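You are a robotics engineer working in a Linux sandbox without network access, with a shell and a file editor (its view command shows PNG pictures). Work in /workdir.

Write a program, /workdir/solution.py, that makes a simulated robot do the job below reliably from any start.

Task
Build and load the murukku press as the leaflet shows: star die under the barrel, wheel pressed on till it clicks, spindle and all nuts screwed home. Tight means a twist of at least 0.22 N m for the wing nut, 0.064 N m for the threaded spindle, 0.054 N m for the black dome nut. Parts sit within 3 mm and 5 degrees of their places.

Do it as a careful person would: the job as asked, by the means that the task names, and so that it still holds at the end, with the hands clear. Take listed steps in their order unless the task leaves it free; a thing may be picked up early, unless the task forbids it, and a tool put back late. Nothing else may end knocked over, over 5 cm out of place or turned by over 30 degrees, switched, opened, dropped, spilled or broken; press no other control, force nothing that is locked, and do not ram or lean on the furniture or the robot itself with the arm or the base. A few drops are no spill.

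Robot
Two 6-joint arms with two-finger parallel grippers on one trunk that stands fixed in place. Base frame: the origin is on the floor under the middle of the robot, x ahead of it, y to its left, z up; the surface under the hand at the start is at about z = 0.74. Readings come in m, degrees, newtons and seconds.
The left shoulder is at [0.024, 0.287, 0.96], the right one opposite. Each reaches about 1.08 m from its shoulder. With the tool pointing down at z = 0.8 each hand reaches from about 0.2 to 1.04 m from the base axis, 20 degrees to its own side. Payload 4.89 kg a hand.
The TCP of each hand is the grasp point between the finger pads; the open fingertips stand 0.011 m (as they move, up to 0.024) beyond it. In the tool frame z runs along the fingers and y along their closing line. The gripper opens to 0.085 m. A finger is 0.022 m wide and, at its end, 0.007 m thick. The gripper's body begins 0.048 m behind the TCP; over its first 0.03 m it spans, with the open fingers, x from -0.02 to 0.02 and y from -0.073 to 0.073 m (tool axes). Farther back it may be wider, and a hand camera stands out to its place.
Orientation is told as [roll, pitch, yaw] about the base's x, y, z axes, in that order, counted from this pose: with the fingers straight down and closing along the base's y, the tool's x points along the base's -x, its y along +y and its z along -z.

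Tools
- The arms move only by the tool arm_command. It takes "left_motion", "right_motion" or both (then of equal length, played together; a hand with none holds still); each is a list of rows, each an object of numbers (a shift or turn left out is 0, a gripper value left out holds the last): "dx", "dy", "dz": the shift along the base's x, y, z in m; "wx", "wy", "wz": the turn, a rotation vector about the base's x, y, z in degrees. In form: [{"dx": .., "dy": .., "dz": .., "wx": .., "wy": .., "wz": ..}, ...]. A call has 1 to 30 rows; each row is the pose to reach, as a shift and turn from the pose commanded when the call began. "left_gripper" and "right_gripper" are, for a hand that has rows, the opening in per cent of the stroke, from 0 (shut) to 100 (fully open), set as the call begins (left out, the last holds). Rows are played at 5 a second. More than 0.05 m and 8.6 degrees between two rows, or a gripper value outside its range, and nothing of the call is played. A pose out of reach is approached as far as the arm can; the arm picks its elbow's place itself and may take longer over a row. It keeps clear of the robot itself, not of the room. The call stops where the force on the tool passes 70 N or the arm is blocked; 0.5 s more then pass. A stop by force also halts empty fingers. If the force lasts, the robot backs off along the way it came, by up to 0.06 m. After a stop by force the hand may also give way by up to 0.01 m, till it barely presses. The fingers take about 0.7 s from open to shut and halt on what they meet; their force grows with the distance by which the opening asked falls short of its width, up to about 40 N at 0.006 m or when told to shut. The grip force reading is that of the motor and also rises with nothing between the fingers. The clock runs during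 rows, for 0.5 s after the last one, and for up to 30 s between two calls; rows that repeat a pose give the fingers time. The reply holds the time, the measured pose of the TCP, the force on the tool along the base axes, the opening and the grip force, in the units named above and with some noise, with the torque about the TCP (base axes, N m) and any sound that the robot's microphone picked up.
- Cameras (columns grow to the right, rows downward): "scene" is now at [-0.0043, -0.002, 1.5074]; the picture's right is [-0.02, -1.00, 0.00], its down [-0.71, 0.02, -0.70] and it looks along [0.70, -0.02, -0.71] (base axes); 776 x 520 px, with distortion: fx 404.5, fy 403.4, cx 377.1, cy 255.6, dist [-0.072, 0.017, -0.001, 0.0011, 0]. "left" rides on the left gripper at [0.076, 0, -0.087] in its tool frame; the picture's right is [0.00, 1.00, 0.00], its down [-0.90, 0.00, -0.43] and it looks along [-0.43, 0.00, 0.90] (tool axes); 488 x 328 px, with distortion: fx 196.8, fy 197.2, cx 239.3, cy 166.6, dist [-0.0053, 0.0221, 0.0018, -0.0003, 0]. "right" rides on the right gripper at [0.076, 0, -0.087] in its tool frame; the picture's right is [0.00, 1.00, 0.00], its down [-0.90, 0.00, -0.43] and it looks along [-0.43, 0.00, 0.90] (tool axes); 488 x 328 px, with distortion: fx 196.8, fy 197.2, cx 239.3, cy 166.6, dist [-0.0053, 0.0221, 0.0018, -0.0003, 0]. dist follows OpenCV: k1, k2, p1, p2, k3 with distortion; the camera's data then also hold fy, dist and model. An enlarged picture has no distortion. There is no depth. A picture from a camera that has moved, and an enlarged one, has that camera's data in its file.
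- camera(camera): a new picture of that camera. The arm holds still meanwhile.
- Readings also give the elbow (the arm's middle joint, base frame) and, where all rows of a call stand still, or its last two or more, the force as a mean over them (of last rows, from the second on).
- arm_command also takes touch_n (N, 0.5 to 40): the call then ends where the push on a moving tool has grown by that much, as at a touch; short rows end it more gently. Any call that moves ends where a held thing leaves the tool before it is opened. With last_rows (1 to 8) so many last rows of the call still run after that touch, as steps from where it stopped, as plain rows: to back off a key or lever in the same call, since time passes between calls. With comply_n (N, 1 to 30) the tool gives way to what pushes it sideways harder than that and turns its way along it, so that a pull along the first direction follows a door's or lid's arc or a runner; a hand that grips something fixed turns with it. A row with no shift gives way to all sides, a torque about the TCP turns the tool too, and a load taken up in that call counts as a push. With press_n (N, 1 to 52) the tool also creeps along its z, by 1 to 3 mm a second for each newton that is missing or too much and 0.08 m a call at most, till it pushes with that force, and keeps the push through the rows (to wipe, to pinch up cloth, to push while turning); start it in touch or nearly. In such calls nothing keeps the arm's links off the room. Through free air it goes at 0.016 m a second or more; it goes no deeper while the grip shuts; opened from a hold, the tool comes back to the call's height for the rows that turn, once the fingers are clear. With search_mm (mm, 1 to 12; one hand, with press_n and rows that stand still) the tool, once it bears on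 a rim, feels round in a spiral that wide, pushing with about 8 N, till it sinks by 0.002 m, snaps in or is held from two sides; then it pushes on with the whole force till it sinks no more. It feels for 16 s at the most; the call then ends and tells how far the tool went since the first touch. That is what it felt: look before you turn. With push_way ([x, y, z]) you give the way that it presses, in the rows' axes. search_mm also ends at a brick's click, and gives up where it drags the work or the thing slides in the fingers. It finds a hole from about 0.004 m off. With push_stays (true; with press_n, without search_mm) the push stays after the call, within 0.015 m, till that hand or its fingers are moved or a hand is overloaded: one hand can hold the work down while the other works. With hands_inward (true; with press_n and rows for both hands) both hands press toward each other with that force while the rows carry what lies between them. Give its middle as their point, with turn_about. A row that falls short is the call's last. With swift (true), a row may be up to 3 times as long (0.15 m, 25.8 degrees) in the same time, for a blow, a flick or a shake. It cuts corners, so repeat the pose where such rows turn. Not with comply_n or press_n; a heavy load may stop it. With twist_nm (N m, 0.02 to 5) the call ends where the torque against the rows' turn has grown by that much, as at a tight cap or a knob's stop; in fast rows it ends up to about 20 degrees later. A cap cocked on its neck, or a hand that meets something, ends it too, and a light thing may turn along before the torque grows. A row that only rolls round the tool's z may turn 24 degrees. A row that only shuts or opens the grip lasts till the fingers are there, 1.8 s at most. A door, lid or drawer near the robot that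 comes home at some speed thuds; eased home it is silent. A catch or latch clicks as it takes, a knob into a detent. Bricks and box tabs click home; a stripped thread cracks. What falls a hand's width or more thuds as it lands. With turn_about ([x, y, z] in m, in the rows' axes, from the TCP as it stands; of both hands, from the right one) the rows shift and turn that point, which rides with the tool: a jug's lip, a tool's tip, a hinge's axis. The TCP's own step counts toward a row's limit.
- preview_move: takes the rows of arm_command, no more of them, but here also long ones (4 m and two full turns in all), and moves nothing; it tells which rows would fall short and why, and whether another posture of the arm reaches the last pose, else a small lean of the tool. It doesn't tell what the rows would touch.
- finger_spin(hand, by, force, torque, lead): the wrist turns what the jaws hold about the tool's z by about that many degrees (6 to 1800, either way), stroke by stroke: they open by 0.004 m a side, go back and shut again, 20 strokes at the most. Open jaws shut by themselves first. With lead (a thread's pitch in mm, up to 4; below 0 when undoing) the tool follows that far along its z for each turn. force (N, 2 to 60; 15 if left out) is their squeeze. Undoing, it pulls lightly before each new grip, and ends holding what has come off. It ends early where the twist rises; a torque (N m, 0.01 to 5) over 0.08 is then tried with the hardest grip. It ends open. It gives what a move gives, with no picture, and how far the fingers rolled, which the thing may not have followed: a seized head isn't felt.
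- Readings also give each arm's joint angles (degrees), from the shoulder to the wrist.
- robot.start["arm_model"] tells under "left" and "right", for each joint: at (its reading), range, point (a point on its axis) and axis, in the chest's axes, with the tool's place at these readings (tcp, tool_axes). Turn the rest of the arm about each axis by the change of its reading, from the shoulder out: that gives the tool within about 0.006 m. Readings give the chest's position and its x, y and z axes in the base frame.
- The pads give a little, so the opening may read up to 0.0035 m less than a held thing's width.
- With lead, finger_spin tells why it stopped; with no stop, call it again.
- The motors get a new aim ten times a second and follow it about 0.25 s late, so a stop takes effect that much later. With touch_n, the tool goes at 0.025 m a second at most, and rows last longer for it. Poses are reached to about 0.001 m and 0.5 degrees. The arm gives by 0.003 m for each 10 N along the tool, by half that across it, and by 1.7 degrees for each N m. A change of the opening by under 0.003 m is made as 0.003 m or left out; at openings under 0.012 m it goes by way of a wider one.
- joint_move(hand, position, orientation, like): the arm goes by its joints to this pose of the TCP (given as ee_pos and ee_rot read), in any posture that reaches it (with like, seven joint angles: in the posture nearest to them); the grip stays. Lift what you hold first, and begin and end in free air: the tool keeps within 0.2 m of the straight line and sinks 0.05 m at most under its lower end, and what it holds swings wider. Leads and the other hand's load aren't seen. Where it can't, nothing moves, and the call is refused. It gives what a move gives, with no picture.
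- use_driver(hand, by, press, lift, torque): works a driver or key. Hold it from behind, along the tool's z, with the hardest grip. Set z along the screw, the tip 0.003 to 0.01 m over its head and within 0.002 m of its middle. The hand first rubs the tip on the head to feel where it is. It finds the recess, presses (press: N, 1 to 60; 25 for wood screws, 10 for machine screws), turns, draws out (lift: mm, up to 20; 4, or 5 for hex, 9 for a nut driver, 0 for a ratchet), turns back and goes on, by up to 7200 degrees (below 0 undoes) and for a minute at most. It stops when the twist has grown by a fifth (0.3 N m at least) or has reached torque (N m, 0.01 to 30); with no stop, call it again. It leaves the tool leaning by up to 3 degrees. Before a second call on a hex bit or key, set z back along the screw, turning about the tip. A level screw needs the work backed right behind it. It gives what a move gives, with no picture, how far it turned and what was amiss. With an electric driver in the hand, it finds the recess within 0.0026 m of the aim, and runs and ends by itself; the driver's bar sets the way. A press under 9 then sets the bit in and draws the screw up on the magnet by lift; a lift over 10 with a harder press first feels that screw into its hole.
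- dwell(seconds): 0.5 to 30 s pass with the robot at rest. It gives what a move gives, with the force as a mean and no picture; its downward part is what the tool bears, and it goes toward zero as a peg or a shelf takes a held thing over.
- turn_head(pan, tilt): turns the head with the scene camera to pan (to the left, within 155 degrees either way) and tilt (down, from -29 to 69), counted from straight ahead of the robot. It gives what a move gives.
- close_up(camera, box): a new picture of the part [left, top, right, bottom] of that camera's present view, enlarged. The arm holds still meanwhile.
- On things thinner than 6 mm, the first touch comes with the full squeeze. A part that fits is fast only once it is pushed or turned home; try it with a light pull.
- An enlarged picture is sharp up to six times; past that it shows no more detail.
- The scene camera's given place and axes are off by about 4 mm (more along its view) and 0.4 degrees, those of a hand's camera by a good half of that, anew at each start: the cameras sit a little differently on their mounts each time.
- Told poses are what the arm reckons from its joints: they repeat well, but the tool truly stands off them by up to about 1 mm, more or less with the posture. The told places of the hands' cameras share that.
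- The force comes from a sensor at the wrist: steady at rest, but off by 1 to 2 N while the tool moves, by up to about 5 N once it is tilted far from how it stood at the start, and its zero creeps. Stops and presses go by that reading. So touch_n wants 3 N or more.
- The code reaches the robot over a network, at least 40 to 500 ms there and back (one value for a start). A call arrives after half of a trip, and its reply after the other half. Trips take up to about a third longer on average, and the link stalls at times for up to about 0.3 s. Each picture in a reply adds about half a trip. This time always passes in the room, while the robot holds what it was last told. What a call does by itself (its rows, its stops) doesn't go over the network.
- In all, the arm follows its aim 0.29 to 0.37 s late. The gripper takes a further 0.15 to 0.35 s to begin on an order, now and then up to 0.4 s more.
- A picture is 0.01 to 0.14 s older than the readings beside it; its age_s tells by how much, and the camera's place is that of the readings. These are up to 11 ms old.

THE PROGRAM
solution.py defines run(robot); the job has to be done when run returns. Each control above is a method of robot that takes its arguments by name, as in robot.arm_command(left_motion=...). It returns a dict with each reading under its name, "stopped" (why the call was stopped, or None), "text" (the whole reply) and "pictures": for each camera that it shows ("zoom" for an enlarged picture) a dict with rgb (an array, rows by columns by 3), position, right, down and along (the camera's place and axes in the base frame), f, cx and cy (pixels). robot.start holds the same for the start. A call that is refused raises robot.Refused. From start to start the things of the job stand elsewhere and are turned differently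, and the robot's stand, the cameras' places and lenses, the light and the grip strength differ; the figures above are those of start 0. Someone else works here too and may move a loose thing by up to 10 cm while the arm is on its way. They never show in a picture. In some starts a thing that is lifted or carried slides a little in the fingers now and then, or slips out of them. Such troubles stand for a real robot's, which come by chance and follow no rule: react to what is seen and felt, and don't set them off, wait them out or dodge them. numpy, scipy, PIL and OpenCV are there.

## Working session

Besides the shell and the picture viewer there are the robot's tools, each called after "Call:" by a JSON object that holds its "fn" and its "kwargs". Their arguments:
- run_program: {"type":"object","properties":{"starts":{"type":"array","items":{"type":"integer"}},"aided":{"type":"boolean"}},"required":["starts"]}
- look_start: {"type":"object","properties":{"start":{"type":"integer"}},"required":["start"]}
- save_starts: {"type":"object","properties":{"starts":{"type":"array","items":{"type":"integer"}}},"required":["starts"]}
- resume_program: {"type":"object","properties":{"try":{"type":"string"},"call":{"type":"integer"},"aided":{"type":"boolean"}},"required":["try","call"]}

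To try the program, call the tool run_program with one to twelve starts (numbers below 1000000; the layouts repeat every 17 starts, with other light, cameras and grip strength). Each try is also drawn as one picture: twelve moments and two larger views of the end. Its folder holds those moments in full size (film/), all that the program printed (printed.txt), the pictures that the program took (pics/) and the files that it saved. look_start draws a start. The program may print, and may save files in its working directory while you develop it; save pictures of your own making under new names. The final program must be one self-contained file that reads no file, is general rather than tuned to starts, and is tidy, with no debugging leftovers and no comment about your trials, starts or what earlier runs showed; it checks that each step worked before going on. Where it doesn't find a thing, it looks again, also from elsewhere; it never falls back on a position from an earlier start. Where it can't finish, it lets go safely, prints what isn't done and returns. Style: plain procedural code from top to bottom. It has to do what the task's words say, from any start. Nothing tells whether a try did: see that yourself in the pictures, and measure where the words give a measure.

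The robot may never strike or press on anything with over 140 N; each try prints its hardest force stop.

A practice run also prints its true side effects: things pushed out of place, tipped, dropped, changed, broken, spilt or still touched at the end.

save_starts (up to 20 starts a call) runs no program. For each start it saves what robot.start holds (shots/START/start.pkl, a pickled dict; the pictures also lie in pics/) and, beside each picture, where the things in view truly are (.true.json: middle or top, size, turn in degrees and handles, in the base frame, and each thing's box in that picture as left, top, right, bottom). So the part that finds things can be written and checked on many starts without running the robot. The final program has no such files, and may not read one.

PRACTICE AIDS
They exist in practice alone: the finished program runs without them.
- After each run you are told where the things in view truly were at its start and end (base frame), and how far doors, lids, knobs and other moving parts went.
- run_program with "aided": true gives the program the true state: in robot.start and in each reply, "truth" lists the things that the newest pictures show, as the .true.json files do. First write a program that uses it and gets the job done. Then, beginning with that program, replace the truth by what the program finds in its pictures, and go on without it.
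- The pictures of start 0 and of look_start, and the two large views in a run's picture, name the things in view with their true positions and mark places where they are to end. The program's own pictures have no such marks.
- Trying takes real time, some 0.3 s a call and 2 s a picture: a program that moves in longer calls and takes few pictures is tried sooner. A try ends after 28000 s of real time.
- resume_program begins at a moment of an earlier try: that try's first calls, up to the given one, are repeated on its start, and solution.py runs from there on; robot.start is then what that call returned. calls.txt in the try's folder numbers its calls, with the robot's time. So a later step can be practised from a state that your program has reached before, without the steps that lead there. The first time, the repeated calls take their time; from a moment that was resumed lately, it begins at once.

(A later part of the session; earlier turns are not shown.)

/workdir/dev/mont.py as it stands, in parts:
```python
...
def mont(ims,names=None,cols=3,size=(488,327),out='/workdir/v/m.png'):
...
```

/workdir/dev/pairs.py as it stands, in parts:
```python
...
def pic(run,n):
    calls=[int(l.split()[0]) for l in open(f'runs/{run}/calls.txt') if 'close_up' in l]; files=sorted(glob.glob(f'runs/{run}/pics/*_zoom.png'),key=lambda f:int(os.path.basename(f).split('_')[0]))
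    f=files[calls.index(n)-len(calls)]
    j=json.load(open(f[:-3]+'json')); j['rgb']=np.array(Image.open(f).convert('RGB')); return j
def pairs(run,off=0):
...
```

Call:
{"fn": "run_program", "kwargs": {"starts": [55,64,65,67,53,54,56,57,58,60]}}

```text
start 55: the program ran to its end; ended at 944 s after 384 calls; force stops 0; side effects: none; picture: runs/049_start55/film.png
truly, at the start (base frame, m): catch pan middle [0.719, 0.427, 0.767], turned -82.0 degrees; brass star die middle [0.922, 0.29, 0.758], turned 3.0 degrees; spare steel die middle [0.729, 0.138, 0.758], turned 18.0 degrees; spare steel die middle [0.655, -0.194, 0.758], turned -131.0 degrees; brass barrel middle [0.864, 0.419, 0.783], turned 50.0 degrees; dough log middle [0.726, 0.047, 0.77], turned -68.0 degrees; piston middle [0.984, 0.005, 0.764], turned -25.0 degrees; green bridge bar middle [0.815, 0.295, 0.773], turned -90.0 degrees; pillar sleeve middle [0.915, -0.21, 0.794], turned -90.0 degrees; thick washer middle [0.835, -0.21, 0.763], turned -90.0 degrees; pillar sleeve middle [0.915, -0.265, 0.794], turned -90.0 degrees; thick washer middle [0.835, -0.265, 0.763], turned -90.0 degrees; wing nut middle [0.665, 0.052, 0.76], turned -152.0 degrees; wing nut middle [0.677, -0.047, 0.76], turned 133.0 degrees; threaded spindle middle [0.743, -0.192, 0.765], turned 138.0 degrees; red hand wheel middle [0.757, -0.332, 0.761], turned 147.0 degrees
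truly, at the end (base frame, m): catch pan middle [0.851, 0.0, 0.775], turned -89.0 degrees; brass star die middle [0.855, 0.0, 0.81], turned 3.0 degrees; spare steel die middle [0.855, 0.115, 0.766], turned 90.0 degrees; spare steel die middle [0.856, -0.117, 0.766], turned -135.0 degrees; brass barrel middle [0.856, 0.001, 0.838], turned 22.0 degrees; dough log middle [0.731, -0.103, 0.77], turned -66.0 degrees; piston middle [0.984, 0.005, 0.764], turned -25.0 degrees; green bridge bar middle [0.815, 0.295, 0.773], turned -90.0 degrees; pillar sleeve middle [0.915, -0.21, 0.794], turned -90.0 degrees; thick washer middle [0.835, -0.21, 0.763], turned -90.0 degrees; pillar sleeve middle [0.915, -0.265, 0.794], turned -90.0 degrees; thick washer middle [0.835, -0.265, 0.763], turned -90.0 degrees; wing nut middle [0.665, 0.052, 0.76], turned -152.0 degrees; wing nut middle [0.677, -0.047, 0.76], turned 133.0 degrees; threaded spindle middle [0.742, -0.193, 0.765], turned -136.0 degrees; red hand wheel middle [0.757, -0.332, 0.761], turned 147.0 degrees
STOP dough the dough isn't to be found

start 64: the program ran to its end; ended at 1558 s after 661 calls; force stops 0; side effects: none; picture: runs/049_start64/film.png
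truly, at the start (base frame, m): catch pan middle [0.657, 0.427, 0.767], turned -96.0 degrees; brass star die middle [0.59, 0.202, 0.758], turned 30.0 degrees; spare steel die middle [0.572, 0.018, 0.757], turned 47.0 degrees; spare steel die middle [0.653, -0.309, 0.758], turned -173.0 degrees; brass barrel middle [0.866, 0.331, 0.783], turned -178.0 degrees; dough log middle [0.708, 0.306, 0.77], turned -151.0 degrees; piston middle [0.665, 0.092, 0.77], turned 140.0 degrees; green bridge bar middle [0.765, 0.345, 0.773], turned -90.0 degrees; pillar sleeve middle [0.865, -0.16, 0.794], turned -90.0 degrees; thick washer middle [0.785, -0.16, 0.763], turned -90.0 degrees; pillar sleeve middle [0.865, -0.215, 0.794], turned -90.0 degrees; thick washer middle [0.785, -0.215, 0.763], turned -90.0 degrees; wing nut middle [0.568, -0.378, 0.748], turned 115.0 degrees; wing nut middle [0.641, -0.207, 0.76], turned 175.0 degrees; threaded spindle middle [0.904, -0.302, 0.763], turned -117.0 degrees; red hand wheel middle [0.765, -0.387, 0.759], turned -125.0 degrees
truly, at the end (base frame, m): catch pan middle [0.801, 0.049, 0.775], turned -91.0 degrees; brass star die middle [0.805, 0.05, 0.81], turned 26.0 degrees; spare steel die middle [0.805, 0.165, 0.766], turned 90.0 degrees; spare steel die middle [0.804, -0.066, 0.766], turned -166.0 degrees; brass barrel middle [0.805, 0.05, 0.838], turned -179.0 degrees; dough log middle [0.806, 0.052, 0.825], turned -151.0 degrees; piston middle [0.805, 0.049, 0.861], turned 139.0 degrees; green bridge bar middle [0.805, 0.05, 0.899], turned -90.0 degrees; pillar sleeve middle [0.805, 0.109, 0.846], turned -86.0 degrees; thick washer middle [0.804, 0.108, 0.901], turned -95.0 degrees; pillar sleeve middle [0.804, -0.007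, 0.846], turned -84.0 degrees; thick washer middle [0.804, -0.008, 0.901], turned -95.0 degrees; wing nut middle [0.805, 0.108, 0.912], turned 118.0 degrees; wing nut middle [0.804, -0.008, 0.912], turned -27.0 degrees; threaded spindle middle [0.805, 0.05, 0.928], turned 131.0 degrees; red hand wheel middle [0.805, 0.05, 0.961], turned -60.0 degrees
DONE

start 65: the program ran to its end; ended at 1728 s after 671 calls; force stops 0; side effects: none; picture: runs/049_start65/film.png
truly, at the start (base frame, m): catch pan middle [0.576, -0.031, 0.767], turned -140.0 degrees; brass star die middle [0.527, 0.301, 0.758], turned -65.0 degrees; spare steel die middle [0.586, -0.233, 0.758], turned -147.0 degrees; spare steel die middle [0.56, -0.459, 0.758], turned -32.0 degrees; brass barrel middle [0.788, 0.193, 0.783], turned -60.0 degrees; dough log middle [0.645, 0.139, 0.77], turned -19.0 degrees; piston middle [0.606, 0.302, 0.77], turned 150.0 degrees; green bridge bar middle [0.715, 0.195, 0.773], turned -90.0 degrees; pillar sleeve middle [0.815, -0.31, 0.794], turned -90.0 degrees; thick washer middle [0.735, -0.31, 0.763], turned -90.0 degrees; pillar sleeve middle [0.815, -0.365, 0.794], turned -90.0 degrees; thick washer middle [0.735, -0.365, 0.763], turned -90.0 degrees; wing nut middle [0.534, -0.142, 0.76], turned -120.0 degrees; wing nut middle [0.657, -0.154, 0.76], turned 116.0 degrees; threaded spindle middle [0.773, -0.405, 0.763], turned -109.0 degrees; red hand wheel middle [0.535, -0.34, 0.761], turned -164.0 degrees
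truly, at the end (base frame, m): catch pan middle [0.753, -0.099, 0.775], turned -90.0 degrees; brass star die middle [0.756, -0.099, 0.81], turned -61.0 degrees; spare steel die middle [0.756, 0.017, 0.766], turned -91.0 degrees; spare steel die middle [0.756, -0.214, 0.766], turned -36.0 degrees; brass barrel middle [0.755, -0.099, 0.838], turned -60.0 degrees; dough log middle [0.757, -0.099, 0.825], turned -21.0 degrees; piston middle [0.754, -0.099, 0.861], turned 150.0 degrees; green bridge bar middle [0.757, -0.099, 0.899], turned -90.0 degrees; pillar sleeve middle [0.757, -0.042, 0.846], turned -87.0 degrees; thick washer middle [0.756, -0.041, 0.901], turned -92.0 degrees; pillar sleeve middle [0.756, -0.157, 0.846], turned -88.0 degrees; thick washer middle [0.756, -0.157, 0.901], turned -93.0 degrees; wing nut middle [0.756, -0.157, 0.912], turned -36.0 degrees; wing nut middle [0.756, -0.041, 0.912], turned -44.0 degrees; threaded spindle middle [0.757, -0.099, 0.928], turned -119.0 degrees; red hand wheel middle [0.757, -0.099, 0.961], turned -165.0 degrees
DONE

start 67: the program ran to its end; ended at 1706 s after 661 calls; force stops 0; side effects: none; picture: runs/049_start67/film.png
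truly, at the start (base frame, m): catch pan middle [0.652, 0.391, 0.767], turned -174.0 degrees; brass star die middle [0.699, 0.031, 0.758], turned -85.0 degrees; spare steel die middle [0.674, 0.199, 0.758], turned 71.0 degrees; spare steel die middle [0.972, -0.391, 0.756], turned 66.0 degrees; brass barrel middle [0.903, 0.291, 0.783], turned -60.0 degrees; dough log middle [0.904, 0.429, 0.77], turned 171.0 degrees; piston middle [0.822, 0.418, 0.77], turned 58.0 degrees; green bridge bar middle [0.815, 0.295, 0.773], turned -90.0 degrees; pillar sleeve middle [0.915, -0.21, 0.794], turned -90.0 degrees; thick washer middle [0.835, -0.21, 0.763], turned -90.0 degrees; pillar sleeve middle [0.915, -0.265, 0.794], turned -90.0 degrees; thick washer middle [0.835, -0.265, 0.763], turned -90.0 degrees; wing nut middle [0.961, -0.05, 0.76], turned -172.0 degrees; wing nut middle [0.638, -0.268, 0.76], turned -89.0 degrees; threaded spindle middle [0.717, -0.423, 0.758], turned -1.0 degrees; red hand wheel middle [0.734, -0.283, 0.761], turned -33.0 degrees
truly, at the end (base frame, m): catch pan middle [0.852, 0.0, 0.775], turned -90.0 degrees; brass star die middle [0.856, 0.001, 0.81], turned -85.0 degrees; spare steel die middle [0.855, 0.116, 0.766], turned 91.0 degrees; spare steel die middle [0.855, -0.116, 0.766], turned 81.0 degrees; brass barrel middle [0.856, 0.0, 0.838], turned -60.0 degrees; dough log middle [0.857, 0.001, 0.825], turned 170.0 degrees; piston middle [0.856, 0.0, 0.861], turned 57.0 degrees; green bridge bar middle [0.855, 0.001, 0.899], turned -90.0 degrees; pillar sleeve middle [0.855, 0.058, 0.846], turned -93.0 degrees; thick washer middle [0.855, 0.058, 0.901], turned -94.0 degrees; pillar sleeve middle [0.856, -0.058, 0.846], turned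 -90.0 degrees; thick washer middle [0.855, -0.057, 0.901], turned -75.0 degrees; wing nut middle [0.855, -0.058, 0.912], turned -29.0 degrees; wing nut middle [0.855, 0.058, 0.912], turned 120.0 degrees; threaded spindle middle [0.855, 0.001, 0.928], turned -145.0 degrees; red hand wheel middle [0.855, 0.001, 0.961], turned -30.0 degrees
DONE

start 53: the program ran to its end; ended at 1593 s after 627 calls; force stops 0; side effects: none; picture: runs/049_start53/film.png
truly, at the start (base frame, m): catch pan middle [0.578, 0.239, 0.767], turned 36.0 degrees; brass star die middle [0.64, -0.073, 0.758], turned -142.0 degrees; spare steel die middle [0.559, 0.082, 0.758], turned -38.0 degrees; spare steel die middle [0.608, -0.294, 0.758], turned 113.0 degrees; brass barrel middle [0.684, 0.365, 0.783], turned -107.0 degrees; dough log middle [0.772, 0.415, 0.759], turned 178.0 degrees; piston middle [0.884, -0.042, 0.764], turned 160.0 degrees; green bridge bar middle [0.715, 0.245, 0.773], turned -90.0 degrees; pillar sleeve middle [0.815, -0.26, 0.794], turned -90.0 degrees; thick washer middle [0.735, -0.26, 0.763], turned -90.0 degrees; pillar sleeve middle [0.815, -0.315, 0.794], turned -90.0 degrees; thick washer middle [0.735, -0.315, 0.763], turned -90.0 degrees; wing nut middle [0.556, -0.223, 0.76], turned 57.0 degrees; wing nut middle [0.864, -0.293, 0.76], turned 152.0 degrees; threaded spindle middle [0.775, -0.299, 0.763], turned -90.0 degrees; red hand wheel middle [0.715, -0.474, 0.761], turned -159.0 degrees
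truly, at the end (base frame, m): catch pan middle [0.752, -0.05, 0.775], turned -90.0 degrees; brass star die middle [0.755, -0.049, 0.81], turned -142.0 degrees; spare steel die middle [0.756, 0.065, 0.766], turned -89.0 degrees; spare steel die middle [0.756, -0.166, 0.766], turned 122.0 degrees; brass barrel middle [0.755, -0.049, 0.838], turned -107.0 degrees; dough log middle [0.755, -0.049, 0.825], turned 131.0 degrees; piston middle [0.755, -0.049, 0.861], turned 159.0 degrees; green bridge bar middle [0.756, -0.05, 0.899], turned -90.0 degrees; pillar sleeve middle [0.756, 0.008, 0.846], turned -88.0 degrees; thick washer middle [0.756, 0.008, 0.901], turned -90.0 degrees; pillar sleeve middle [0.755, -0.108, 0.846], turned -86.0 degrees; thick washer middle [0.755, -0.108, 0.901], turned -94.0 degrees; wing nut middle [0.755, 0.008, 0.912], turned 153.0 degrees; wing nut middle [0.755, -0.108, 0.912], turned -50.0 degrees; threaded spindle middle [0.756, -0.05, 0.928], turned -96.0 degrees; red hand wheel middle [0.756, -0.05, 0.961], turned -165.0 degrees
DONE

start 54: the program ran to its end; ended at 2195 s after 804 calls; force stops 0; side effects: none; picture: runs/049_start54/film.png
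truly, at the start (base frame, m): catch pan middle [0.588, 0.35, 0.767], turned 178.0 degrees; brass star die middle [0.549, 0.2, 0.758], turned 57.0 degrees; spare steel die middle [0.595, 0.036, 0.758], turned -178.0 degrees; spare steel die middle [0.639, -0.097, 0.758], turned -49.0 degrees; brass barrel middle [0.805, 0.37, 0.783], turned -90.0 degrees; dough log middle [0.778, 0.473, 0.759], turned 4.0 degrees; piston middle [0.809, 0.288, 0.77], turned -165.0 degrees; green bridge bar middle [0.715, 0.295, 0.773], turned -90.0 degrees; pillar sleeve middle [0.815, -0.21, 0.794], turned -90.0 degrees; thick washer middle [0.735, -0.21, 0.763], turned -90.0 degrees; pillar sleeve middle [0.815, -0.265, 0.794], turned -90.0 degrees; thick washer middle [0.735, -0.265, 0.763], turned -90.0 degrees; wing nut middle [0.85, -0.262, 0.76], turned 125.0 degrees; wing nut middle [0.776, -0.442, 0.749], turned -68.0 degrees; threaded spindle middle [0.715, -0.337, 0.763], turned -50.0 degrees; red hand wheel middle [0.65, -0.435, 0.76], turned 7.0 degrees
truly, at the end (base frame, m): catch pan middle [0.751, 0.0, 0.775], turned -91.0 degrees; brass star die middle [0.755, 0.0, 0.81], turned 54.0 degrees; spare steel die middle [0.754, 0.116, 0.766], turned -90.0 degrees; spare steel die middle [0.754, -0.115, 0.766], turned -41.0 degrees; brass barrel middle [0.754, 0.0, 0.838], turned -90.0 degrees; dough log middle [0.754, 0.002, 0.825], turned -79.0 degrees; piston middle [0.754, 0.001, 0.861], turned -165.0 degrees; green bridge bar middle [0.755, 0.0, 0.899], turned -90.0 degrees; pillar sleeve middle [0.754, 0.058, 0.846], turned -87.0 degrees; thick washer middle [0.755, 0.058, 0.901], turned -94.0 degrees; pillar sleeve middle [0.754, -0.058, 0.846], turned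 -87.0 degrees; thick washer middle [0.754, -0.058, 0.901], turned -105.0 degrees; wing nut middle [0.755, 0.058, 0.912], turned -63.0 degrees; wing nut middle [0.754, -0.058, 0.912], turned 108.0 degrees; threaded spindle middle [0.755, 0.0, 0.928], turned -53.0 degrees; red hand wheel middle [0.755, 0.0, 0.961], turned 15.0 degrees
DONE

start 56: the program ran to its end; ended at 1515 s after 658 calls; force stops 0; side effects: none; picture: runs/049_start56/film.png
truly, at the start (base frame, m): catch pan middle [0.655, 0.491, 0.765], turned 71.0 degrees; brass star die middle [0.579, 0.323, 0.758], turned 16.0 degrees; spare steel die middle [0.642, 0.012, 0.758], turned -2.0 degrees; spare steel die middle [0.596, -0.337, 0.758], turned 138.0 degrees; brass barrel middle [0.884, 0.254, 0.783], turned -109.0 degrees; dough log middle [0.657, 0.205, 0.77], turned 130.0 degrees; piston middle [0.864, 0.339, 0.77], turned -120.0 degrees; green bridge bar middle [0.765, 0.345, 0.773], turned -90.0 degrees; pillar sleeve middle [0.865, -0.16, 0.794], turned -90.0 degrees; thick washer middle [0.785, -0.16, 0.763], turned -90.0 degrees; pillar sleeve middle [0.865, -0.215, 0.794], turned -90.0 degrees; thick washer middle [0.785, -0.215, 0.763], turned -90.0 degrees; wing nut middle [0.904, -0.224, 0.76], turned -113.0 degrees; wing nut middle [0.566, -0.257, 0.75], turned 140.0 degrees; threaded spindle middle [0.895, -0.103, 0.763], turned -87.0 degrees; red hand wheel middle [0.717, -0.322, 0.761], turned 29.0 degrees
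truly, at the end (base frame, m): catch pan middle [0.801, 0.051, 0.775], turned -90.0 degrees; brass star die middle [0.805, 0.05, 0.81], turned 16.0 degrees; spare steel die middle [0.805, 0.166, 0.766], turned 90.0 degrees; spare steel die middle [0.805, -0.066, 0.766], turned 125.0 degrees; brass barrel middle [0.805, 0.05, 0.838], turned -108.0 degrees; dough log middle [0.805, 0.05, 0.825], turned 133.0 degrees; piston middle [0.805, 0.05, 0.861], turned -119.0 degrees; green bridge bar middle [0.805, 0.051, 0.899], turned -90.0 degrees; pillar sleeve middle [0.805, 0.108, 0.846], turned -89.0 degrees; thick washer middle [0.804, 0.109, 0.901], turned -95.0 degrees; pillar sleeve middle [0.805, -0.007, 0.846], turned -88.0 degrees; thick washer middle [0.805, -0.007, 0.901], turned -90.0 degrees; wing nut middle [0.804, -0.007, 0.912], turned -26.0 degrees; wing nut middle [0.805, 0.109, 0.912], turned 120.0 degrees; threaded spindle middle [0.805, 0.051, 0.928], turned -93.0 degrees; red hand wheel middle [0.805, 0.051, 0.961], turned 30.0 degrees
DONE

start 57: the program ran to its end; ended at 1613 s after 629 calls; force stops 0; side effects: none; picture: runs/049_start57/film.png
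truly, at the start (base frame, m): catch pan middle [0.714, 0.34, 0.767], turned 113.0 degrees; brass star die middle [0.946, 0.16, 0.758], turned 89.0 degrees; spare steel die middle [0.651, -0.05, 0.758], turned -137.0 degrees; spare steel die middle [0.706, -0.478, 0.758], turned -96.0 degrees; brass barrel middle [0.938, 0.376, 0.783], turned 34.0 degrees; dough log middle [0.877, 0.259, 0.77], turned 89.0 degrees; piston middle [0.873, 0.152, 0.77], turned -7.0 degrees; green bridge bar middle [0.815, 0.245, 0.773], turned -90.0 degrees; pillar sleeve middle [0.915, -0.26, 0.794], turned -90.0 degrees; thick washer middle [0.835, -0.26, 0.763], turned -90.0 degrees; pillar sleeve middle [0.915, -0.315, 0.794], turned -90.0 degrees; thick washer middle [0.835, -0.315, 0.763], turned -90.0 degrees; wing nut middle [0.749, -0.006, 0.76], turned -43.0 degrees; wing nut middle [0.69, -0.17, 0.76], turned 172.0 degrees; threaded spindle middle [0.949, -0.459, 0.763], turned 101.0 degrees; red hand wheel middle [0.694, -0.36, 0.761], turned -100.0 degrees
truly, at the end (base frame, m): catch pan middle [0.851, -0.05, 0.775], turned -90.0 degrees; brass star die middle [0.854, -0.051, 0.81], turned 58.0 degrees; spare steel die middle [0.854, 0.065, 0.766], turned -90.0 degrees; spare steel die middle [0.854, -0.167, 0.766], turned -96.0 degrees; brass barrel middle [0.854, -0.051, 0.838], turned 38.0 degrees; dough log middle [0.853, -0.052, 0.825], turned 94.0 degrees; piston middle [0.854, -0.051, 0.861], turned -6.0 degrees; green bridge bar middle [0.854, -0.05, 0.899], turned -90.0 degrees; pillar sleeve middle [0.855, 0.007, 0.846], turned -89.0 degrees; thick washer middle [0.854, 0.007, 0.901], turned -95.0 degrees; pillar sleeve middle [0.854, -0.109, 0.846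], turned -92.0 degrees; thick washer middle [0.854, -0.109, 0.901], turned -96.0 degrees; wing nut middle [0.854, -0.109, 0.912], turned 131.0 degrees; wing nut middle [0.854, 0.007, 0.912], turned -66.0 degrees; threaded spindle middle [0.854, -0.05, 0.928], turned -156.0 degrees; red hand wheel middle [0.854, -0.05, 0.961], turned -105.0 degrees
DONE

start 58: the program ran to its end; ended at 1735 s after 668 calls; force stops 0; side effects: none; picture: runs/049_start58/film.png
truly, at the start (base frame, m): catch pan middle [0.699, 0.433, 0.767], turned 127.0 degrees; brass star die middle [0.701, 0.023, 0.758], turned -141.0 degrees; spare steel die middle [0.677, 0.24, 0.758], turned -105.0 degrees; spare steel die middle [0.885, -0.437, 0.756], turned -6.0 degrees; brass barrel middle [0.92, 0.401, 0.783], turned -153.0 degrees; dough log middle [0.842, 0.428, 0.77], turned 172.0 degrees; piston middle [0.915, 0.294, 0.77], turned 48.0 degrees; green bridge bar middle [0.815, 0.295, 0.773], turned -90.0 degrees; pillar sleeve middle [0.915, -0.21, 0.794], turned -90.0 degrees; thick washer middle [0.835, -0.21, 0.763], turned -90.0 degrees; pillar sleeve middle [0.915, -0.265, 0.794], turned -90.0 degrees; thick washer middle [0.835, -0.265, 0.763], turned -90.0 degrees; wing nut middle [0.733, -0.046, 0.76], turned -177.0 degrees; wing nut middle [0.641, -0.229, 0.76], turned -23.0 degrees; threaded spindle middle [0.979, -0.407, 0.756], turned 16.0 degrees; red hand wheel middle [0.681, -0.441, 0.758], turned 63.0 degrees
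truly, at the end (base frame, m): catch pan middle [0.851, 0.0, 0.775], turned -89.0 degrees; brass star die middle [0.855, 0.0, 0.81], turned -141.0 degrees; spare steel die middle [0.855, 0.116, 0.766], turned -89.0 degrees; spare steel die middle [0.855, -0.117, 0.766], turned -17.0 degrees; brass barrel middle [0.854, 0.0, 0.838], turned -155.0 degrees; dough log middle [0.854, -0.001, 0.825], turned 178.0 degrees; piston middle [0.854, 0.0, 0.861], turned 48.0 degrees; green bridge bar middle [0.855, 0.0, 0.899], turned -90.0 degrees; pillar sleeve middle [0.855, 0.058, 0.846], turned -94.0 degrees; thick washer middle [0.855, 0.058, 0.901], turned -66.0 degrees; pillar sleeve middle [0.855, -0.058, 0.846], turned -93.0 degrees; thick washer middle [0.855, -0.058, 0.901], turned -70.0 degrees; wing nut middle [0.855, 0.058, 0.912], turned -63.0 degrees; wing nut middle [0.855, -0.058, 0.912], turned 150.0 degrees; threaded spindle middle [0.855, 0.0, 0.928], turned -119.0 degrees; red hand wheel middle [0.855, 0.0, 0.961], turned 80.0 degrees
DONE

start 60: the program ran to its end; ended at 1733 s after 618 calls; force stops 0; side effects: none; picture: runs/049_start60/film.png
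truly, at the start (base frame, m): catch pan middle [0.54, 0.452, 0.767], turned 117.0 degrees; brass star die middle [0.583, 0.068, 0.758], turned -136.0 degrees; spare steel die middle [0.482, 0.044, 0.758], turned 32.0 degrees; spare steel die middle [0.524, -0.386, 0.756], turned 26.0 degrees; brass barrel middle [0.541, 0.308, 0.783], turned 136.0 degrees; dough log middle [0.792, 0.355, 0.77], turned -108.0 degrees; piston middle [0.711, 0.496, 0.765], turned 15.0 degrees; green bridge bar middle [0.665, 0.345, 0.773], turned -90.0 degrees; pillar sleeve middle [0.765, -0.16, 0.794], turned -90.0 degrees; thick washer middle [0.685, -0.16, 0.763], turned -90.0 degrees; pillar sleeve middle [0.765, -0.215, 0.794], turned -90.0 degrees; thick washer middle [0.685, -0.215, 0.763], turned -90.0 degrees; wing nut middle [0.795, -0.005, 0.76], turned -178.0 degrees; wing nut middle [0.701, -0.31, 0.76], turned 121.0 degrees; threaded spindle middle [0.784, -0.281, 0.763], turned -22.0 degrees; red hand wheel middle [0.49, -0.135, 0.761], turned 144.0 degrees
truly, at the end (base frame, m): catch pan middle [0.701, 0.051, 0.775], turned -90.0 degrees; brass star die middle [0.704, 0.05, 0.81], turned -136.0 degrees; spare steel die middle [0.704, 0.166, 0.766], turned 89.0 degrees; spare steel die middle [0.705, -0.066, 0.766], turned 41.0 degrees; brass barrel middle [0.703, 0.051, 0.838], turned 136.0 degrees; dough log middle [0.704, 0.051, 0.825], turned -110.0 degrees; piston middle [0.703, 0.051, 0.861], turned 2.0 degrees; green bridge bar middle [0.704, 0.049, 0.899], turned -90.0 degrees; pillar sleeve middle [0.704, 0.108, 0.846], turned -87.0 degrees; thick washer middle [0.704, 0.107, 0.901], turned -90.0 degrees; pillar sleeve middle [0.704, -0.008, 0.846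], turned -89.0 degrees; wing nut middle [0.704, -0.008, 0.912], turned -72.0 degrees; wing nut middle [0.704, 0.108, 0.912], turned -30.0 degrees; threaded spindle middle [0.704, 0.049, 0.928], turned -59.0 degrees; red hand wheel middle [0.704, 0.049, 0.961], turned 150.0 degrees; black dome nut middle [0.704, 0.049, 0.979], turned -85.0 degrees
DONE
```

```bash
cd /workdir && cp -r src dev/src_049; W=190 dev/lg 049_start55 '===== dough' | grep -v fit_tumbled | grep -v '> dwe' | head -70
```

```text
[225|485s] ===== dough
[230|498s] locate inspect dough [-125.6 -103.6 -0.8] tilt 6.0 dir 160 yaw -1 share 0.51 moved 3.5mm 6.0deg 2.6s
[230|498s] plan right 0.73 [-131. -102.7 41.1] tilt 170.0 dir 2 yaw -151 -> [-0.7 -0.3 97.3] tilt 175.0 dir 30 yaw -150
[232|510s] locate pick dough [-125.9 -103.5 -0.8] tilt 6.0 dir 159 yaw -1 share 0.43 moved 0.3mm 0.0deg 0.2s
[233|510s] > arm r 12 {'touch_n': 5} [-130.9 -103.4 41.3] [-4.5 -8.7 29.6] F [-0.3 -0.6 1. ] T [ 0.1 -0.04 -0.01] w 52.8 0.2 
[234|514s] > arm r 1 {'gripper': 42.299} [-131. -103.4 41.6] [-4.7 -9.2 29.6] F [ 0.1 -0.5 2. ] T [0.13 0.01 0.01] w 36.4 0.6 
[246|515s] TROUBLE the grip on the dough is too slack 
[247|515s] > arm r 1 {'gripper': 53.325} [-131. -103.4 41.5] [-4.8 -9.1 29.6] F [ 0. -0.9 1.5] T [0.14 0.01 0.01] w 45.2 0.0 
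[252|535s] locate inspect dough [-125.4 -104. -0.8] tilt 7.0 dir 163 yaw -1 share 0.53 moved 2.7mm 7.0deg 4.1s
[252|535s] plan right 0.74 [-131. -103.7 41.2] tilt 170.5 dir 13 yaw -120 -> [-0.7 -0.3 97.3] tilt 175.0 dir 30 yaw -150
[254|546s] locate pick dough [-126.2 -102.7 -0.8] tilt 7.0 dir 162 yaw -1 share 0.24 moved 1.5mm 0.0deg 0.1s
[254|546s] TROUBLE the dough isn't where it was 
[258|552s] locate inspect dough [-125.2 -104. -1.1] tilt 6.6 dir 164 yaw -1 share 0.50 moved 2.5mm 6.6deg 2.1s
[258|552s] plan left 0.74 [-131.1 -102. 40.8] tilt 168.5 dir -22 yaw 149 -> [-0.7 1.1 97.3] tilt 175.0 dir -30 yaw 150
[261|569s] locate pick dough [-126. -104.1 -1.1] tilt 6.6 dir 164 yaw -1 share 0.39 moved 0.8mm 0.1deg 0.2s
[262|569s] > arm l 12 {'touch_n': 5} [-131.4 -102. 40.7] [ 1.9 -11.4 -31. ] F [0.3 0.1 0.2] T [-0.02 0.05 -0.01] w 52.4 0.0 
[263|572s] > arm l 1 {'gripper': 42.299} [-131.5 -102.1 40.8] [ 1.8 -11.4 -31. ] F [ 0. -0.3 -0.3] T [ 0.03 0.01 -0.01] w 46.0 0.1 stopped in row 1 (left hand): the held thing left the tool
[269|574s] TROUBLE the fingers don't hold the dough 
[270|574s] > arm l 1 {'gripper': 61.639} [-131.5 -102.1 41. ] [ 1.8 -11.4 -31. ] F [0.1 0. 0.2] T [-0.02 0.04 -0.01] w 52.4 0.0 
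[276|595s] locate inspect dough [-124.8 -103.5 -0.9] tilt 7.4 dir 165 yaw -1 share 0.51 moved 3.3mm 7.4deg 1.9s
[276|595s] plan left 0.75 [-130.7 -100.8 41. ] tilt 168.6 dir -34 yaw 118 -> [-0.5 1.4 97.3] tilt 175.0 dir -45 yaw 135
[279|610s] locate pick dough [-126. -104. -0.9] tilt 7.4 dir 164 yaw -1 share 0.32 moved 1.3mm 0.1deg 0.1s
[280|610s] > arm l 12 {'touch_n': 5} [-131.3 -101.2 41.1] [ 5.5 -10.2 -62.3] F [-0.3 0.3 -0.6] T [-0.06 -0.04 0. ] w 52.4 0.1 
[281|614s] > arm l 1 {'gripper': 42.299} [-131.6 -101.3 41.8] [ 5.4 -10.2 -62.3] F [-0.7 0.2 0.7] T [-0.1 -0.03 -0.02] w 30.0 12.6 
[281|616s] TROUBLE the fingers don't hold the dough 
[282|616s] > arm l 1 {'gripper': 53.325} [-131.6 -101.3 41.8] [ 5.4 -10.2 -62.3] F [ 0.1 0.2 -0.4] T [-0.06 0.02 -0.02] w 45.6 0.0 
[288|630s] locate inspect dough [-122.7 -102.6 -2.3] tilt 8.1 dir 171 yaw -1 share 0.36 moved 5.9mm 8.1deg 5.0s
[288|630s] plan right 0.77 [-129. -102.3 38.7] tilt 169.6 dir 0 yaw -89 -> [-0.7 -0.3 97.3] tilt 175.0 dir 30 yaw -150
[290|659s] locate pick dough [-122.4 -103.5 -2.8] tilt 11.6 dir 155 yaw 1 share 0.30 moved 1.5mm 0.0deg 0.1s
[291|659s] > arm r 12 {'touch_n': 5} [-129.2 -101.8 38.7] [-10.4 -0.1 90.8] F [-0.4 -0.9 1.6] T [ 0.1 -0.02 -0.01] w 52.0 0.2 
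[292|662s] > arm r 1 {'gripper': 42.299} [-129.2 -101.8 39.1] [-10.4 -0.1 90.8] F [-0.2 -0.3 2.1] T [ 0.04 -0.01 -0.02] w 36.4 0.6 
[306|663s] > arm r 6 {} [-129.6 -101.8 56.5] [-10.4 -0.1 90.8] F [-0.5 -0.9 1.2] T [ 0.11 -0.02 0.01] w 36.0 0.0 stopped in row 3 (right hand): the held thing left the tool
[306|677s] TROUBLE the fingers don't hold the dough 
[307|677s] > arm r 1 {'gripper': 53.325} [-129.6 -101.8 56.3] [-10.4 -0.1 90.8] F [-0.2 -0.6 1.2] T [0.08 0.02 0. ] w 45.2 0.1 
[326|733s] locate inspect dough [-119.7 -102.5 -1.3] tilt 9.4 dir -175 yaw -2 share 0.29 moved 4.5mm 9.4deg 1.9s
[336|779s] press [-20. -4. 106.] tilt 0.1 dir -117 yaw -0
[340|783s] locate inspect dough [-36.5 6.7 21.4] tilt 90.0 dir -54 yaw 36 share 0.34 moved 29.1mm 90.0deg 0.9s
[340|783s] press [ 24. 4. 114.] tilt 0.1 dir -117 yaw -0
[344|802s] locate inspect dough [13.8 3.9 21.7] tilt 90.3 dir 35 yaw 125 share 0.50 moved 24.0mm 90.3deg 1.5s
[344|802s] press [ 8. 0. 42.] tilt 0.1 dir -117 yaw -0
[348|824s] locate inspect dough [-2. -9.9 -2. ] tilt 0.1 dir -117 yaw -0 share 0.00 moved 14.3mm 0.0deg 2.4s
[382|915s] TROUBLE the dough isn't to be found 
```

```bash
cd /workdir && for r in runs/049_*; do echo "== $r"; grep -E 'TROUBLE|press ' $r/log.txt | cut -c1-130 | head -12; done; grep -E 'seated\? washer' runs/049_start60/log.txt
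```

```text
== runs/049_start53
== runs/049_start54
[121|328s] TROUBLE the arm was stopped on its way (stopped in row 4 (right hand): the held thing left the tool; the commanded pose
[149|418s] TROUBLE the fingers don't hold the star die 
[234|609s] TROUBLE the fingers don't hold the dough 
[477|1192s] TROUBLE the arm was stopped on its way (stopped in row 10 (right hand): the held thing left the tool; the commanded po
[520|1317s] TROUBLE the arm was stopped on its way (stopped in row 13 (left hand): the held thing left the tool; the commanded pos
[693|1826s] TROUBLE the spindle has slid in the fingers 
== runs/049_start55
[59|122s] TROUBLE the fingers don't hold the dough 
[189|401s] TROUBLE the fingers don't hold the barrel 
[246|515s] TROUBLE the grip on the dough is too slack 
[254|546s] TROUBLE the dough isn't where it was 
[269|574s] TROUBLE the fingers don't hold the dough 
[281|616s] TROUBLE the fingers don't hold the dough 
[306|677s] TROUBLE the fingers don't hold the dough 
[336|779s] press [-20.  -4. 106.] tilt 0.1 dir -117 yaw -0
[340|783s] press [ 24.   4. 114.] tilt 0.1 dir -117 yaw -0
[344|802s] press [ 8.  0. 42.] tilt 0.1 dir -117 yaw -0
[382|915s] TROUBLE the dough isn't to be found 
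== runs/049_start56
[351|699s] TROUBLE the fingers don't hold the wing nut 
== runs/049_start57
[407|916s] TROUBLE the fingers don't hold the wing nut 
== runs/049_start58
[98|219s] TROUBLE the arm was stopped on its way (stopped in row 5 (right hand): the held thing left the tool; the commanded pose 
== runs/049_start60
== runs/049_start64
[131|274s] TROUBLE the star die isn't where it was 
== runs/049_start65
[53|124s] TROUBLE the catch pan has slid in the fingers 
[342|790s] TROUBLE the arm was stopped on its way (stopped in row 21 (right hand): the held thing left the tool; the commanded pos
[383|905s] TROUBLE the fingers don't hold the wing nut 
== runs/049_start67
[407|898s] TROUBLE there is no clear way for the arm 
[304|766s] seated? washer share 0.72 colour 0.93 brass 0.00 [ 0.08  0.04 -0.35] 1.0
[326|812s] seated? washer share 0.73 colour 0.94 brass 0.00 [ 0.49 -0.08 -0.78] 0.6
```

```bash
cd /workdir && W=190 dev/lg 049_start55 | awk -F'[][|]' '$2>=40 && $2<=100' | grep -v -E 'fit_tumbled|read_tab|> dwe|seen' | head -40;  python3 - <<'E'
import sys; sys.argv=['x']
exec(open('/workdir/dev/pairs.py').read().split('def pairs')[0])
run='049_start55'
ns=[int(l.split()[0]) for l in open(f'runs/{run}/calls.txt') if 'close_up' in l]
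ns=[n for n in ns if 45<=n<=82 or 226<=n<=232 or 286<=n<=288]
mont([pic(run,n)['rgb'] for n in ns],ns,cols=5,size=(380,255))
E
```

```text
[40|56s] locate measure_base - [ 0.3 0.4 -0.2] tilt 0.1 dir 23 yaw 0 share 0.63 moved 0.6mm 0.1deg 2.0s
[40|56s] ===== catch pan
[44|93s] locate inspect catch pan [-130.6 428.1 -1.5] tilt 0.5 dir -26 yaw 7 share 0.70 moved 3.3mm 0.5deg 7.5s
[48|104s] locate inspect dough [-129. 47.7 -0.1] tilt 0.7 dir -121 yaw -0 share 0.85 moved 0.6mm 0.6deg 4.8s
[48|104s] locate inspect dough [-129.1 47.5 -0.1] tilt 0.1 dir -117 yaw -0 share 0.82 moved 0.1mm 0.0deg 0.3s
[48|104s] setdown plan dough right 0.00 [-129.2 47.4 42.3] tilt 179.9 dir 63 yaw -150 -> [-200. 225. 42.4] tilt 180.0 dir 149 yaw -150 part [-200. 225. -0.] tilt 0.0 dir -31 yaw 0
[51|117s] locate pick dough [-128.2 47.2 -0.1] tilt 0.1 dir -130 yaw -0 share 0.81 moved 0.9mm 0.0deg 0.4s
[52|117s] > arm r 12 {'touch_n': 5} [-128.1 46.9 42.4] [ 0.1 0. 29.9] F [ 0. -0.1 1.2] T [0.01 0. 0. ] w 52.0 0.0 
[53|120s] > arm r 1 {'gripper': 42.299} [-128.1 47. 42.1] [ 0.1 0. 29.9] F [ 0.2 -0.8 0.9] T [0.1 0.04 0.01] w 39.6 0.0 
[59|122s] TROUBLE the fingers don't hold the dough 
[60|122s] > arm r 1 {'gripper': 54.038} [-128. 47. 42.5] [ 0. -0.1 29.9] F [ 0.1 -0.8 0.8] T [0.11 0.03 0.01] w 46.0 0.1 
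[66|141s] locate inspect catch pan [-130.1 427.9 -1.4] tilt 0.4 dir 63 yaw 8 share 0.77 moved 1.8mm 0.5deg 3.1s
[70|150s] locate inspect dough [-128.4 46.1 -0.2] tilt 2.6 dir 120 yaw -0 share 0.36 moved 1.1mm 2.6deg 2.2s
[70|150s] setdown plan dough left 0.07 [-131.9 47.1 38.3] tilt 164.5 dir 6 yaw 150 -> [-125. -105. 42.4] tilt 180.0 dir 149 yaw 150 part [-125. -105. -0.] tilt 0.0 dir -31 yaw 0
[72|171s] locate pick dough [-120.3 47.2 -2.5] tilt 15.5 dir -174 yaw 1 share 0.35 moved 1.2mm 0.0deg 0.4s
[73|171s] > arm l 12 {'touch_n': 5} [-131.8 45. 38.8] [ 9. -12.8 -29.5] F [0.5 0.9 0.1] T [-0.11 0.08 -0.05] w 52.4 0.1 
[74|174s] > arm l 1 {'gripper': 42.299} [-131.9 45.2 38.4] [ 8.9 -12.8 -29.5] F [0.3 0.9 0.3] T [-0.04 0.01 -0.03] w 36.4 1.0 stopped in row 1 (left hand): the held thing left the tool
[90|194s] > arm l 11 {'touch_n': 4} [-124.6 -106. 41.8] [ -0.2 -0.3 -29.6] F [ 0.4 -0.8 0.6] T [ 0.1 0.1 -0.02] w 36.4 0.5 
[91|197s] > arm l 1 {'gripper': 53.325} [-124.7 -106.1 41.7] [ 0.2 0. -29.6] F [ 0.3 -1. 0.3] T [ 0.14 0.04 -0.01] w 45.2 0.0 
[96|205s] locate inspect catch pan [-130.6 428.1 -0.5] tilt 0.6 dir 61 yaw 8 share 0.74 moved 1.5mm 0.7deg 6.4s
[96|205s] plan left 0.11 [-183.8 421.2 40.2] tilt 179.4 dir -117 yaw 98 -> [-62. 0. 48.6] tilt 180.0 dir 149 yaw 90
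[98|213s] locate pick catch pan [-130.7 428.5 -0.8] tilt 0.6 dir 62 yaw 8 share 0.81 moved 0.5mm 0.0deg 0.4s
[99|213s] > arm l 12 {'touch_n': 5} [-185.7 420.5 40.2] [ -0.3 -0.5 -81.4] F [-0.2 -0.2 -0.4] T [ 0.03 -0.01 -0.03] w 22.4 0.0 
[100|217s] > arm l 1 {'gripper': 0.0} [-185.7 420.5 40.2] [ -0.3 -0.5 -81.4] F [-0.1 -0.6 -0.1] T [ 0.09 0.01 -0.03] w 8.0 36.8 
```

View /workdir/v/m.png

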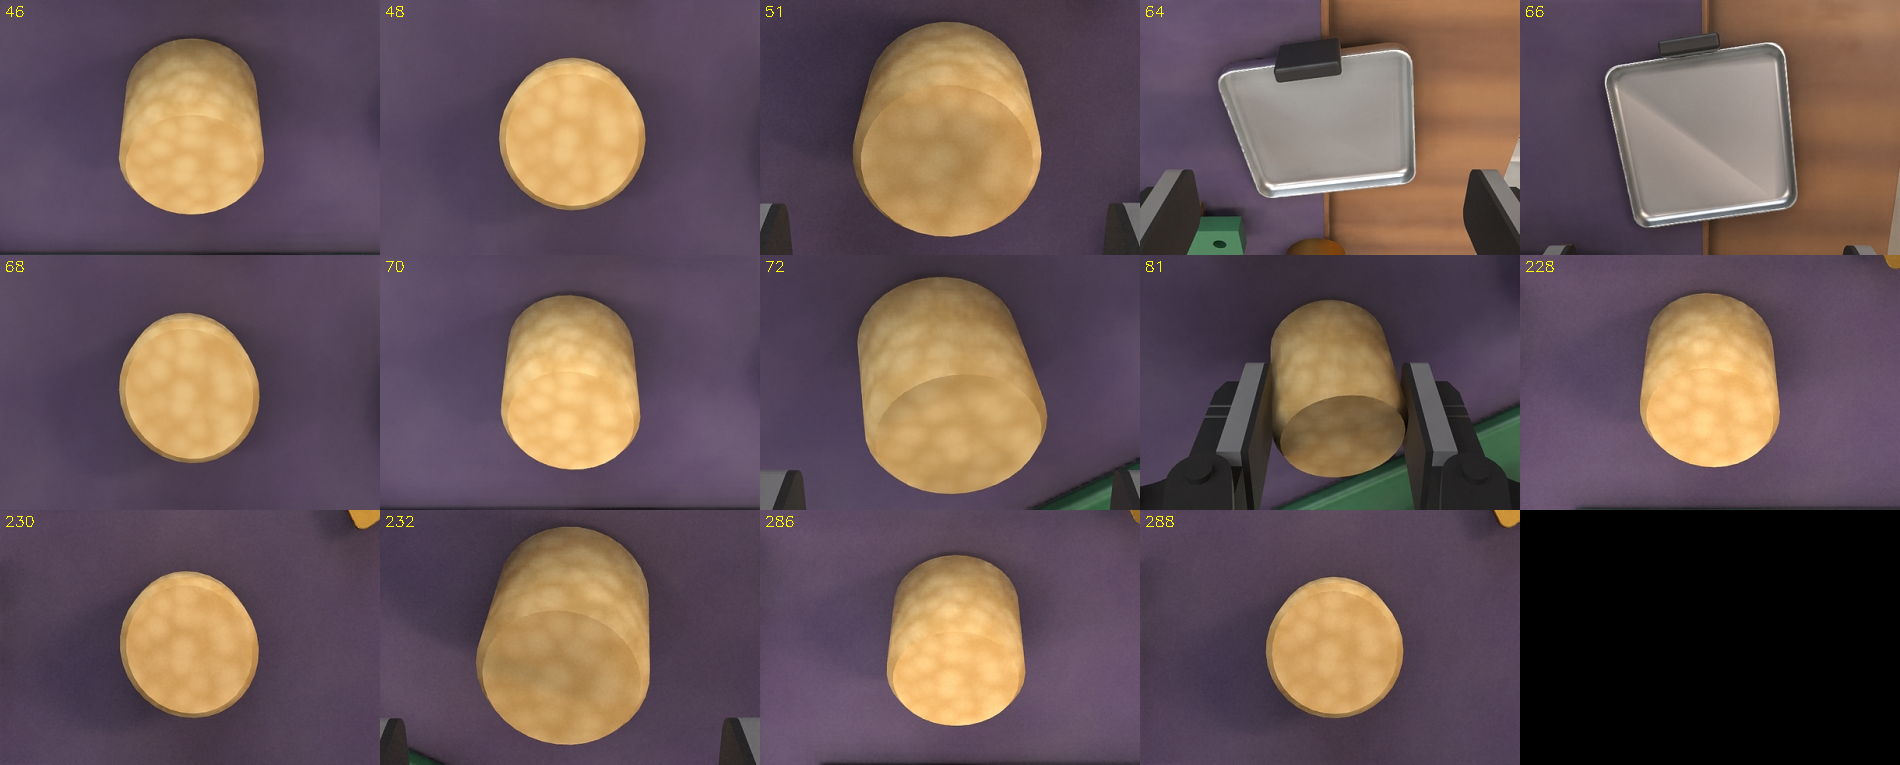

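```bash
cd /workdir && W=150 dev/lg 049_start55 | awk -F'[][|]' '($2>=52 && $2<=60) || ($2>=74 && $2<=80)|| ($2>=262 && $2<=270) || ($2>=280 && $2<=282)' | grep '>' | sed -E 's/\[[ 0-9.-]+\] \[[ 0-9.-]+\] F.*w /w /' ; sed -n '52,55p;280,283p' runs/049_start55/calls.txt; grep -n "def \|wrap" dev/hooks.py | head -30; head -3 runs/049_start55/moves.txt | cut -c1-400
```

```text
[52|117s] > arm r 12 {'touch_n': 5} w 52.0 0.0 
[53|120s] > arm r 1 {'gripper': 42.299} w 39.6 0.0 
[54|122s] > dwe r 0 {'seconds': 0.5} w 36.4 0.7 
[55|122s] > dwe r 0 {'seconds': 0.5} w 36.4 0.9 
[56|122s] > dwe r 0 {'seconds': 0.5} w 36.4 0.9 
[57|122s] > dwe r 0 {'seconds': 0.5} w 36.4 0.3 
[58|122s] > dwe r 0 {'seconds': 0.5} w 36.4 1.4 
[59|122s] > dwe r 0 {'seconds': 0.5} w 36.4 1.1 
[60|122s] > arm r 1 {'gripper': 54.038} w 46.0 0.1 
[74|174s] > arm l 1 {'gripper': 42.299} w 1 (left h
[75|176s] > dwe r 0 {'seconds': 0.5} w 46.0 0.0 
[76|176s] > dwe r 0 {'seconds': 0.5} w 46.0 0.1 
[77|176s] > dwe r 0 {'seconds': 0.5} w 46.0 0.0 
[78|176s] > dwe r 0 {'seconds': 0.5} w 46.0 0.0 
[79|176s] > dwe r 0 {'seconds': 0.5} w 46.0 0.0 
[80|176s] > dwe r 0 {'seconds': 0.5} w 46.0 0.0 
[262|569s] > arm l 12 {'touch_n': 5} w 52.4 0.0 
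[263|572s] > arm l 1 {'gripper': 42.299} w 1 (l
[264|574s] > dwe r 0 {'seconds': 0.5} w 85.2 0.1 
[265|574s] > dwe r 0 {'seconds': 0.5} w 85.2 0.0 
[266|574s] > dwe r 0 {'seconds': 0.5} w 85.2 0.1 
[267|574s] > dwe r 0 {'seconds': 0.5} w 85.2 0.1 
[268|574s] > dwe r 0 {'seconds': 0.5} w 85.2 0.1 
[269|574s] > dwe r 0 {'seconds': 0.5} w 85.2 0.0 
[270|574s] > arm l 1 {'gripper': 61.639} w 52.4 0.0 
[280|610s] > arm l 12 {'touch_n': 5} w 52.4 0.1 
[281|614s] > arm l 1 {'gripper': 42.299} w 30.0 12.6 
[282|616s] > arm l 1 {'gripper': 53.325} w 45.6 0.0 
52 120.3 s arm_command
53 122.2 s arm_command
54 123.3 s dwell
55 124.3 s dwell
280 613.5 s arm_command
281 615.6 s arm_command
282 616.9 s arm_command
283 618.6 s arm_command
6:def L(*a):
8:def rel(T):
12:    def __init__(s,r): s.r=r; s.start=r.start; s.Refused=r.Refused
13:    def __getattr__(s,k):
14:        def f(**a):
28:def locate(views,shape,guesses,offsets,*a,**k):
43:def save(tag):
45:def dev_cell(robot):
52:def run(robot):
3 [{"left_motion": [{"dx": -0.01955744680851068, "dy": 0.02660425531914895, "dz": 0.004519148936170225, "wx": -3.2039005643025095e-17, "wy": -1.4176754515274939e-15, "wz": -8.944833475716381e-16}, {"dx": -0.03911489361702125, "dy": 0.0532085106382979, "dz": 0.00903829787234045, "wx": -9.30618162113968e-17, "wy": 2.0595818193674644e-15, "wz": -1.3906782599620744e-15}, {"dx": -0.05867234042553193, "
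6 [{"right_motion": [{"dx": -0.019411111111111157, "dy": -0.025115555555555502, "dz": 0.009451111111111077, "wx": -5.24361939618196e-16, "wy": -1.7925404954655372e-14, "wz": -7.911491178429751e-16}, {"dx": -0.03892222222222219, "dy": -0.05043111111111109, "dz": 0.018802222222222165, "wx": -1.2853761632699177e-15, "wy": -1.2991430125632823e-14, "wz": -1.5866302375124311e-15}, {"dx": -0.058433333333
11 [{"left_motion": [{"dx": 0.02949225450603299, "dy": -0.013304749736765542, "dz": -0.003415993459420008, "wx": 0.17053258850973724, "wy": -0.3510249027817026, "wz": 0.0024265170394725494}, {"dx": 0.059184509012065956, "dy": -0.026309499473531006, "dz": -0.007131986918840205, "wx": 0.30634355626685, "wy": -0.7178801502504703, "wz": 0.004328553265087169}, {"dx": 0.08887676351809887, "dy": -0.03931
```

```bash
cd /workdir && cat > /tmp/g.py <<'E'
import glob,re,numpy as np,collections
rows=[]
for f in sorted(glob.glob('runs/0[34]*/log.txt')):
    last={}
    for l in open(f):
        m=re.search(r'\[(\d+)\|(\d+)s\]\s+> (arm|dwe) ([lr]) (\d+) (\{.*?\}).* w ([\d.]+) ([\d.]+)(.*)',l)
        if not m: continue
        h=m[4]; g=re.search(r"'gripper': ([\d.]+)",m[6]); w=float(m[7])
        if g and m[5]=='1' and float(g[1])>0:
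            cmd=np.interp(float(g[1]),(0,25,50,100),(0,20.8,43.2,85.3))
            rows.append((f[5:16],int(m[1]),last.get(h,(np.nan,))[0],cmd,w,float(m[8]),m[9][:50]))
        last[h]=(w,)
print(len(rows))
close=[r for r in rows if r[3]<r[2]-1]; op=[r for r in rows if r[3]>r[2]+1]
for name,R in (('closing',close),('opening',op)):
    d=np.array([r[4]-r[3] for r in R]); print(name,len(R),np.percentile(d,[1,5,25,50,75,95,99]).round(1))
    for r in R:
        if abs(r[4]-r[3])>1.7: print('   ',*[f'{x:.1f}' if isinstance(x,float) else x for x in r])
E
python3 /tmp/g.py | head -70
```

```text
1641
closing 438 [-1.5 -0.9 -0.2  0.2  0.8  1.2  3.7]
    038_start21 213 52.4 36.5 41.6 2.6  stopped in row 1 (left hand): the held thing left
    042_start23 226 52.9 32.5 35.2 0.0  stopped in row 1 (left hand): the held thing left
    043_start17 183 52.7 35.0 30.5 14.6  
    044_start38 234 52.7 35.0 41.6 1.8  stopped in row 1 (left hand): the held thing left
    045_start48 212 34.4 29.0 38.8 0.0  stopped in row 1 (right hand): the held thing lef
    045_start48 300 45.6 26.0 30.0 0.1  stopped in row 1 (right hand): the held thing lef
    049_start55 53 52.0 36.3 39.6 0.0  
    049_start55 263 52.4 36.3 46.0 0.1  stopped in row 1 (left hand): the held thing left
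    049_start55 281 52.4 36.3 30.0 12.6  
    049_start65 176 52.5 36.3 34.5 2.5  
opening 1161 [-1.  -0.8 -0.5 -0.2  0.1  0.6  0.9]
```

```bash
cd /workdir && cat > solution.py <<'E'
import numpy as np
def run(robot):
    def go(n,g,dz=0.0):
        t0=T[0]; r=robot.arm_command(left_motion=[{"dz":dz}]*n,left_gripper=g); T[0]=r["time"]
        return r["time"]-t0,r["left_width"]*1000,r["left_grasp_force"],r
    T=[0.0]
    go(1,61.0)
    out=[]
    for i in range(25):
        d,w,f,r=go(1,42.3); e=go(1,61.0); out.append(f"{d:.2f}:{w:.1f}/{f:.1f}({e[0]:.2f}:{e[1]:.1f})")
    print("A",*out); print(r["text"][:600])
    out=[]
    for i in range(24):
        n=1+i%3
        d,w,f,r=go(n,42.3,0.001); q=robot.dwell(seconds=0.5); T[0]=q["time"]; go(1,61.0,-0.001); go(1,61.0)
        out.append(f"{n} {d:.2f}:{w:.1f}/{f:.1f}>{q['left_width']*1000:.1f}")
    print("B",*sorted(out),sep=" | ")
E
```

```text
(no output)
```

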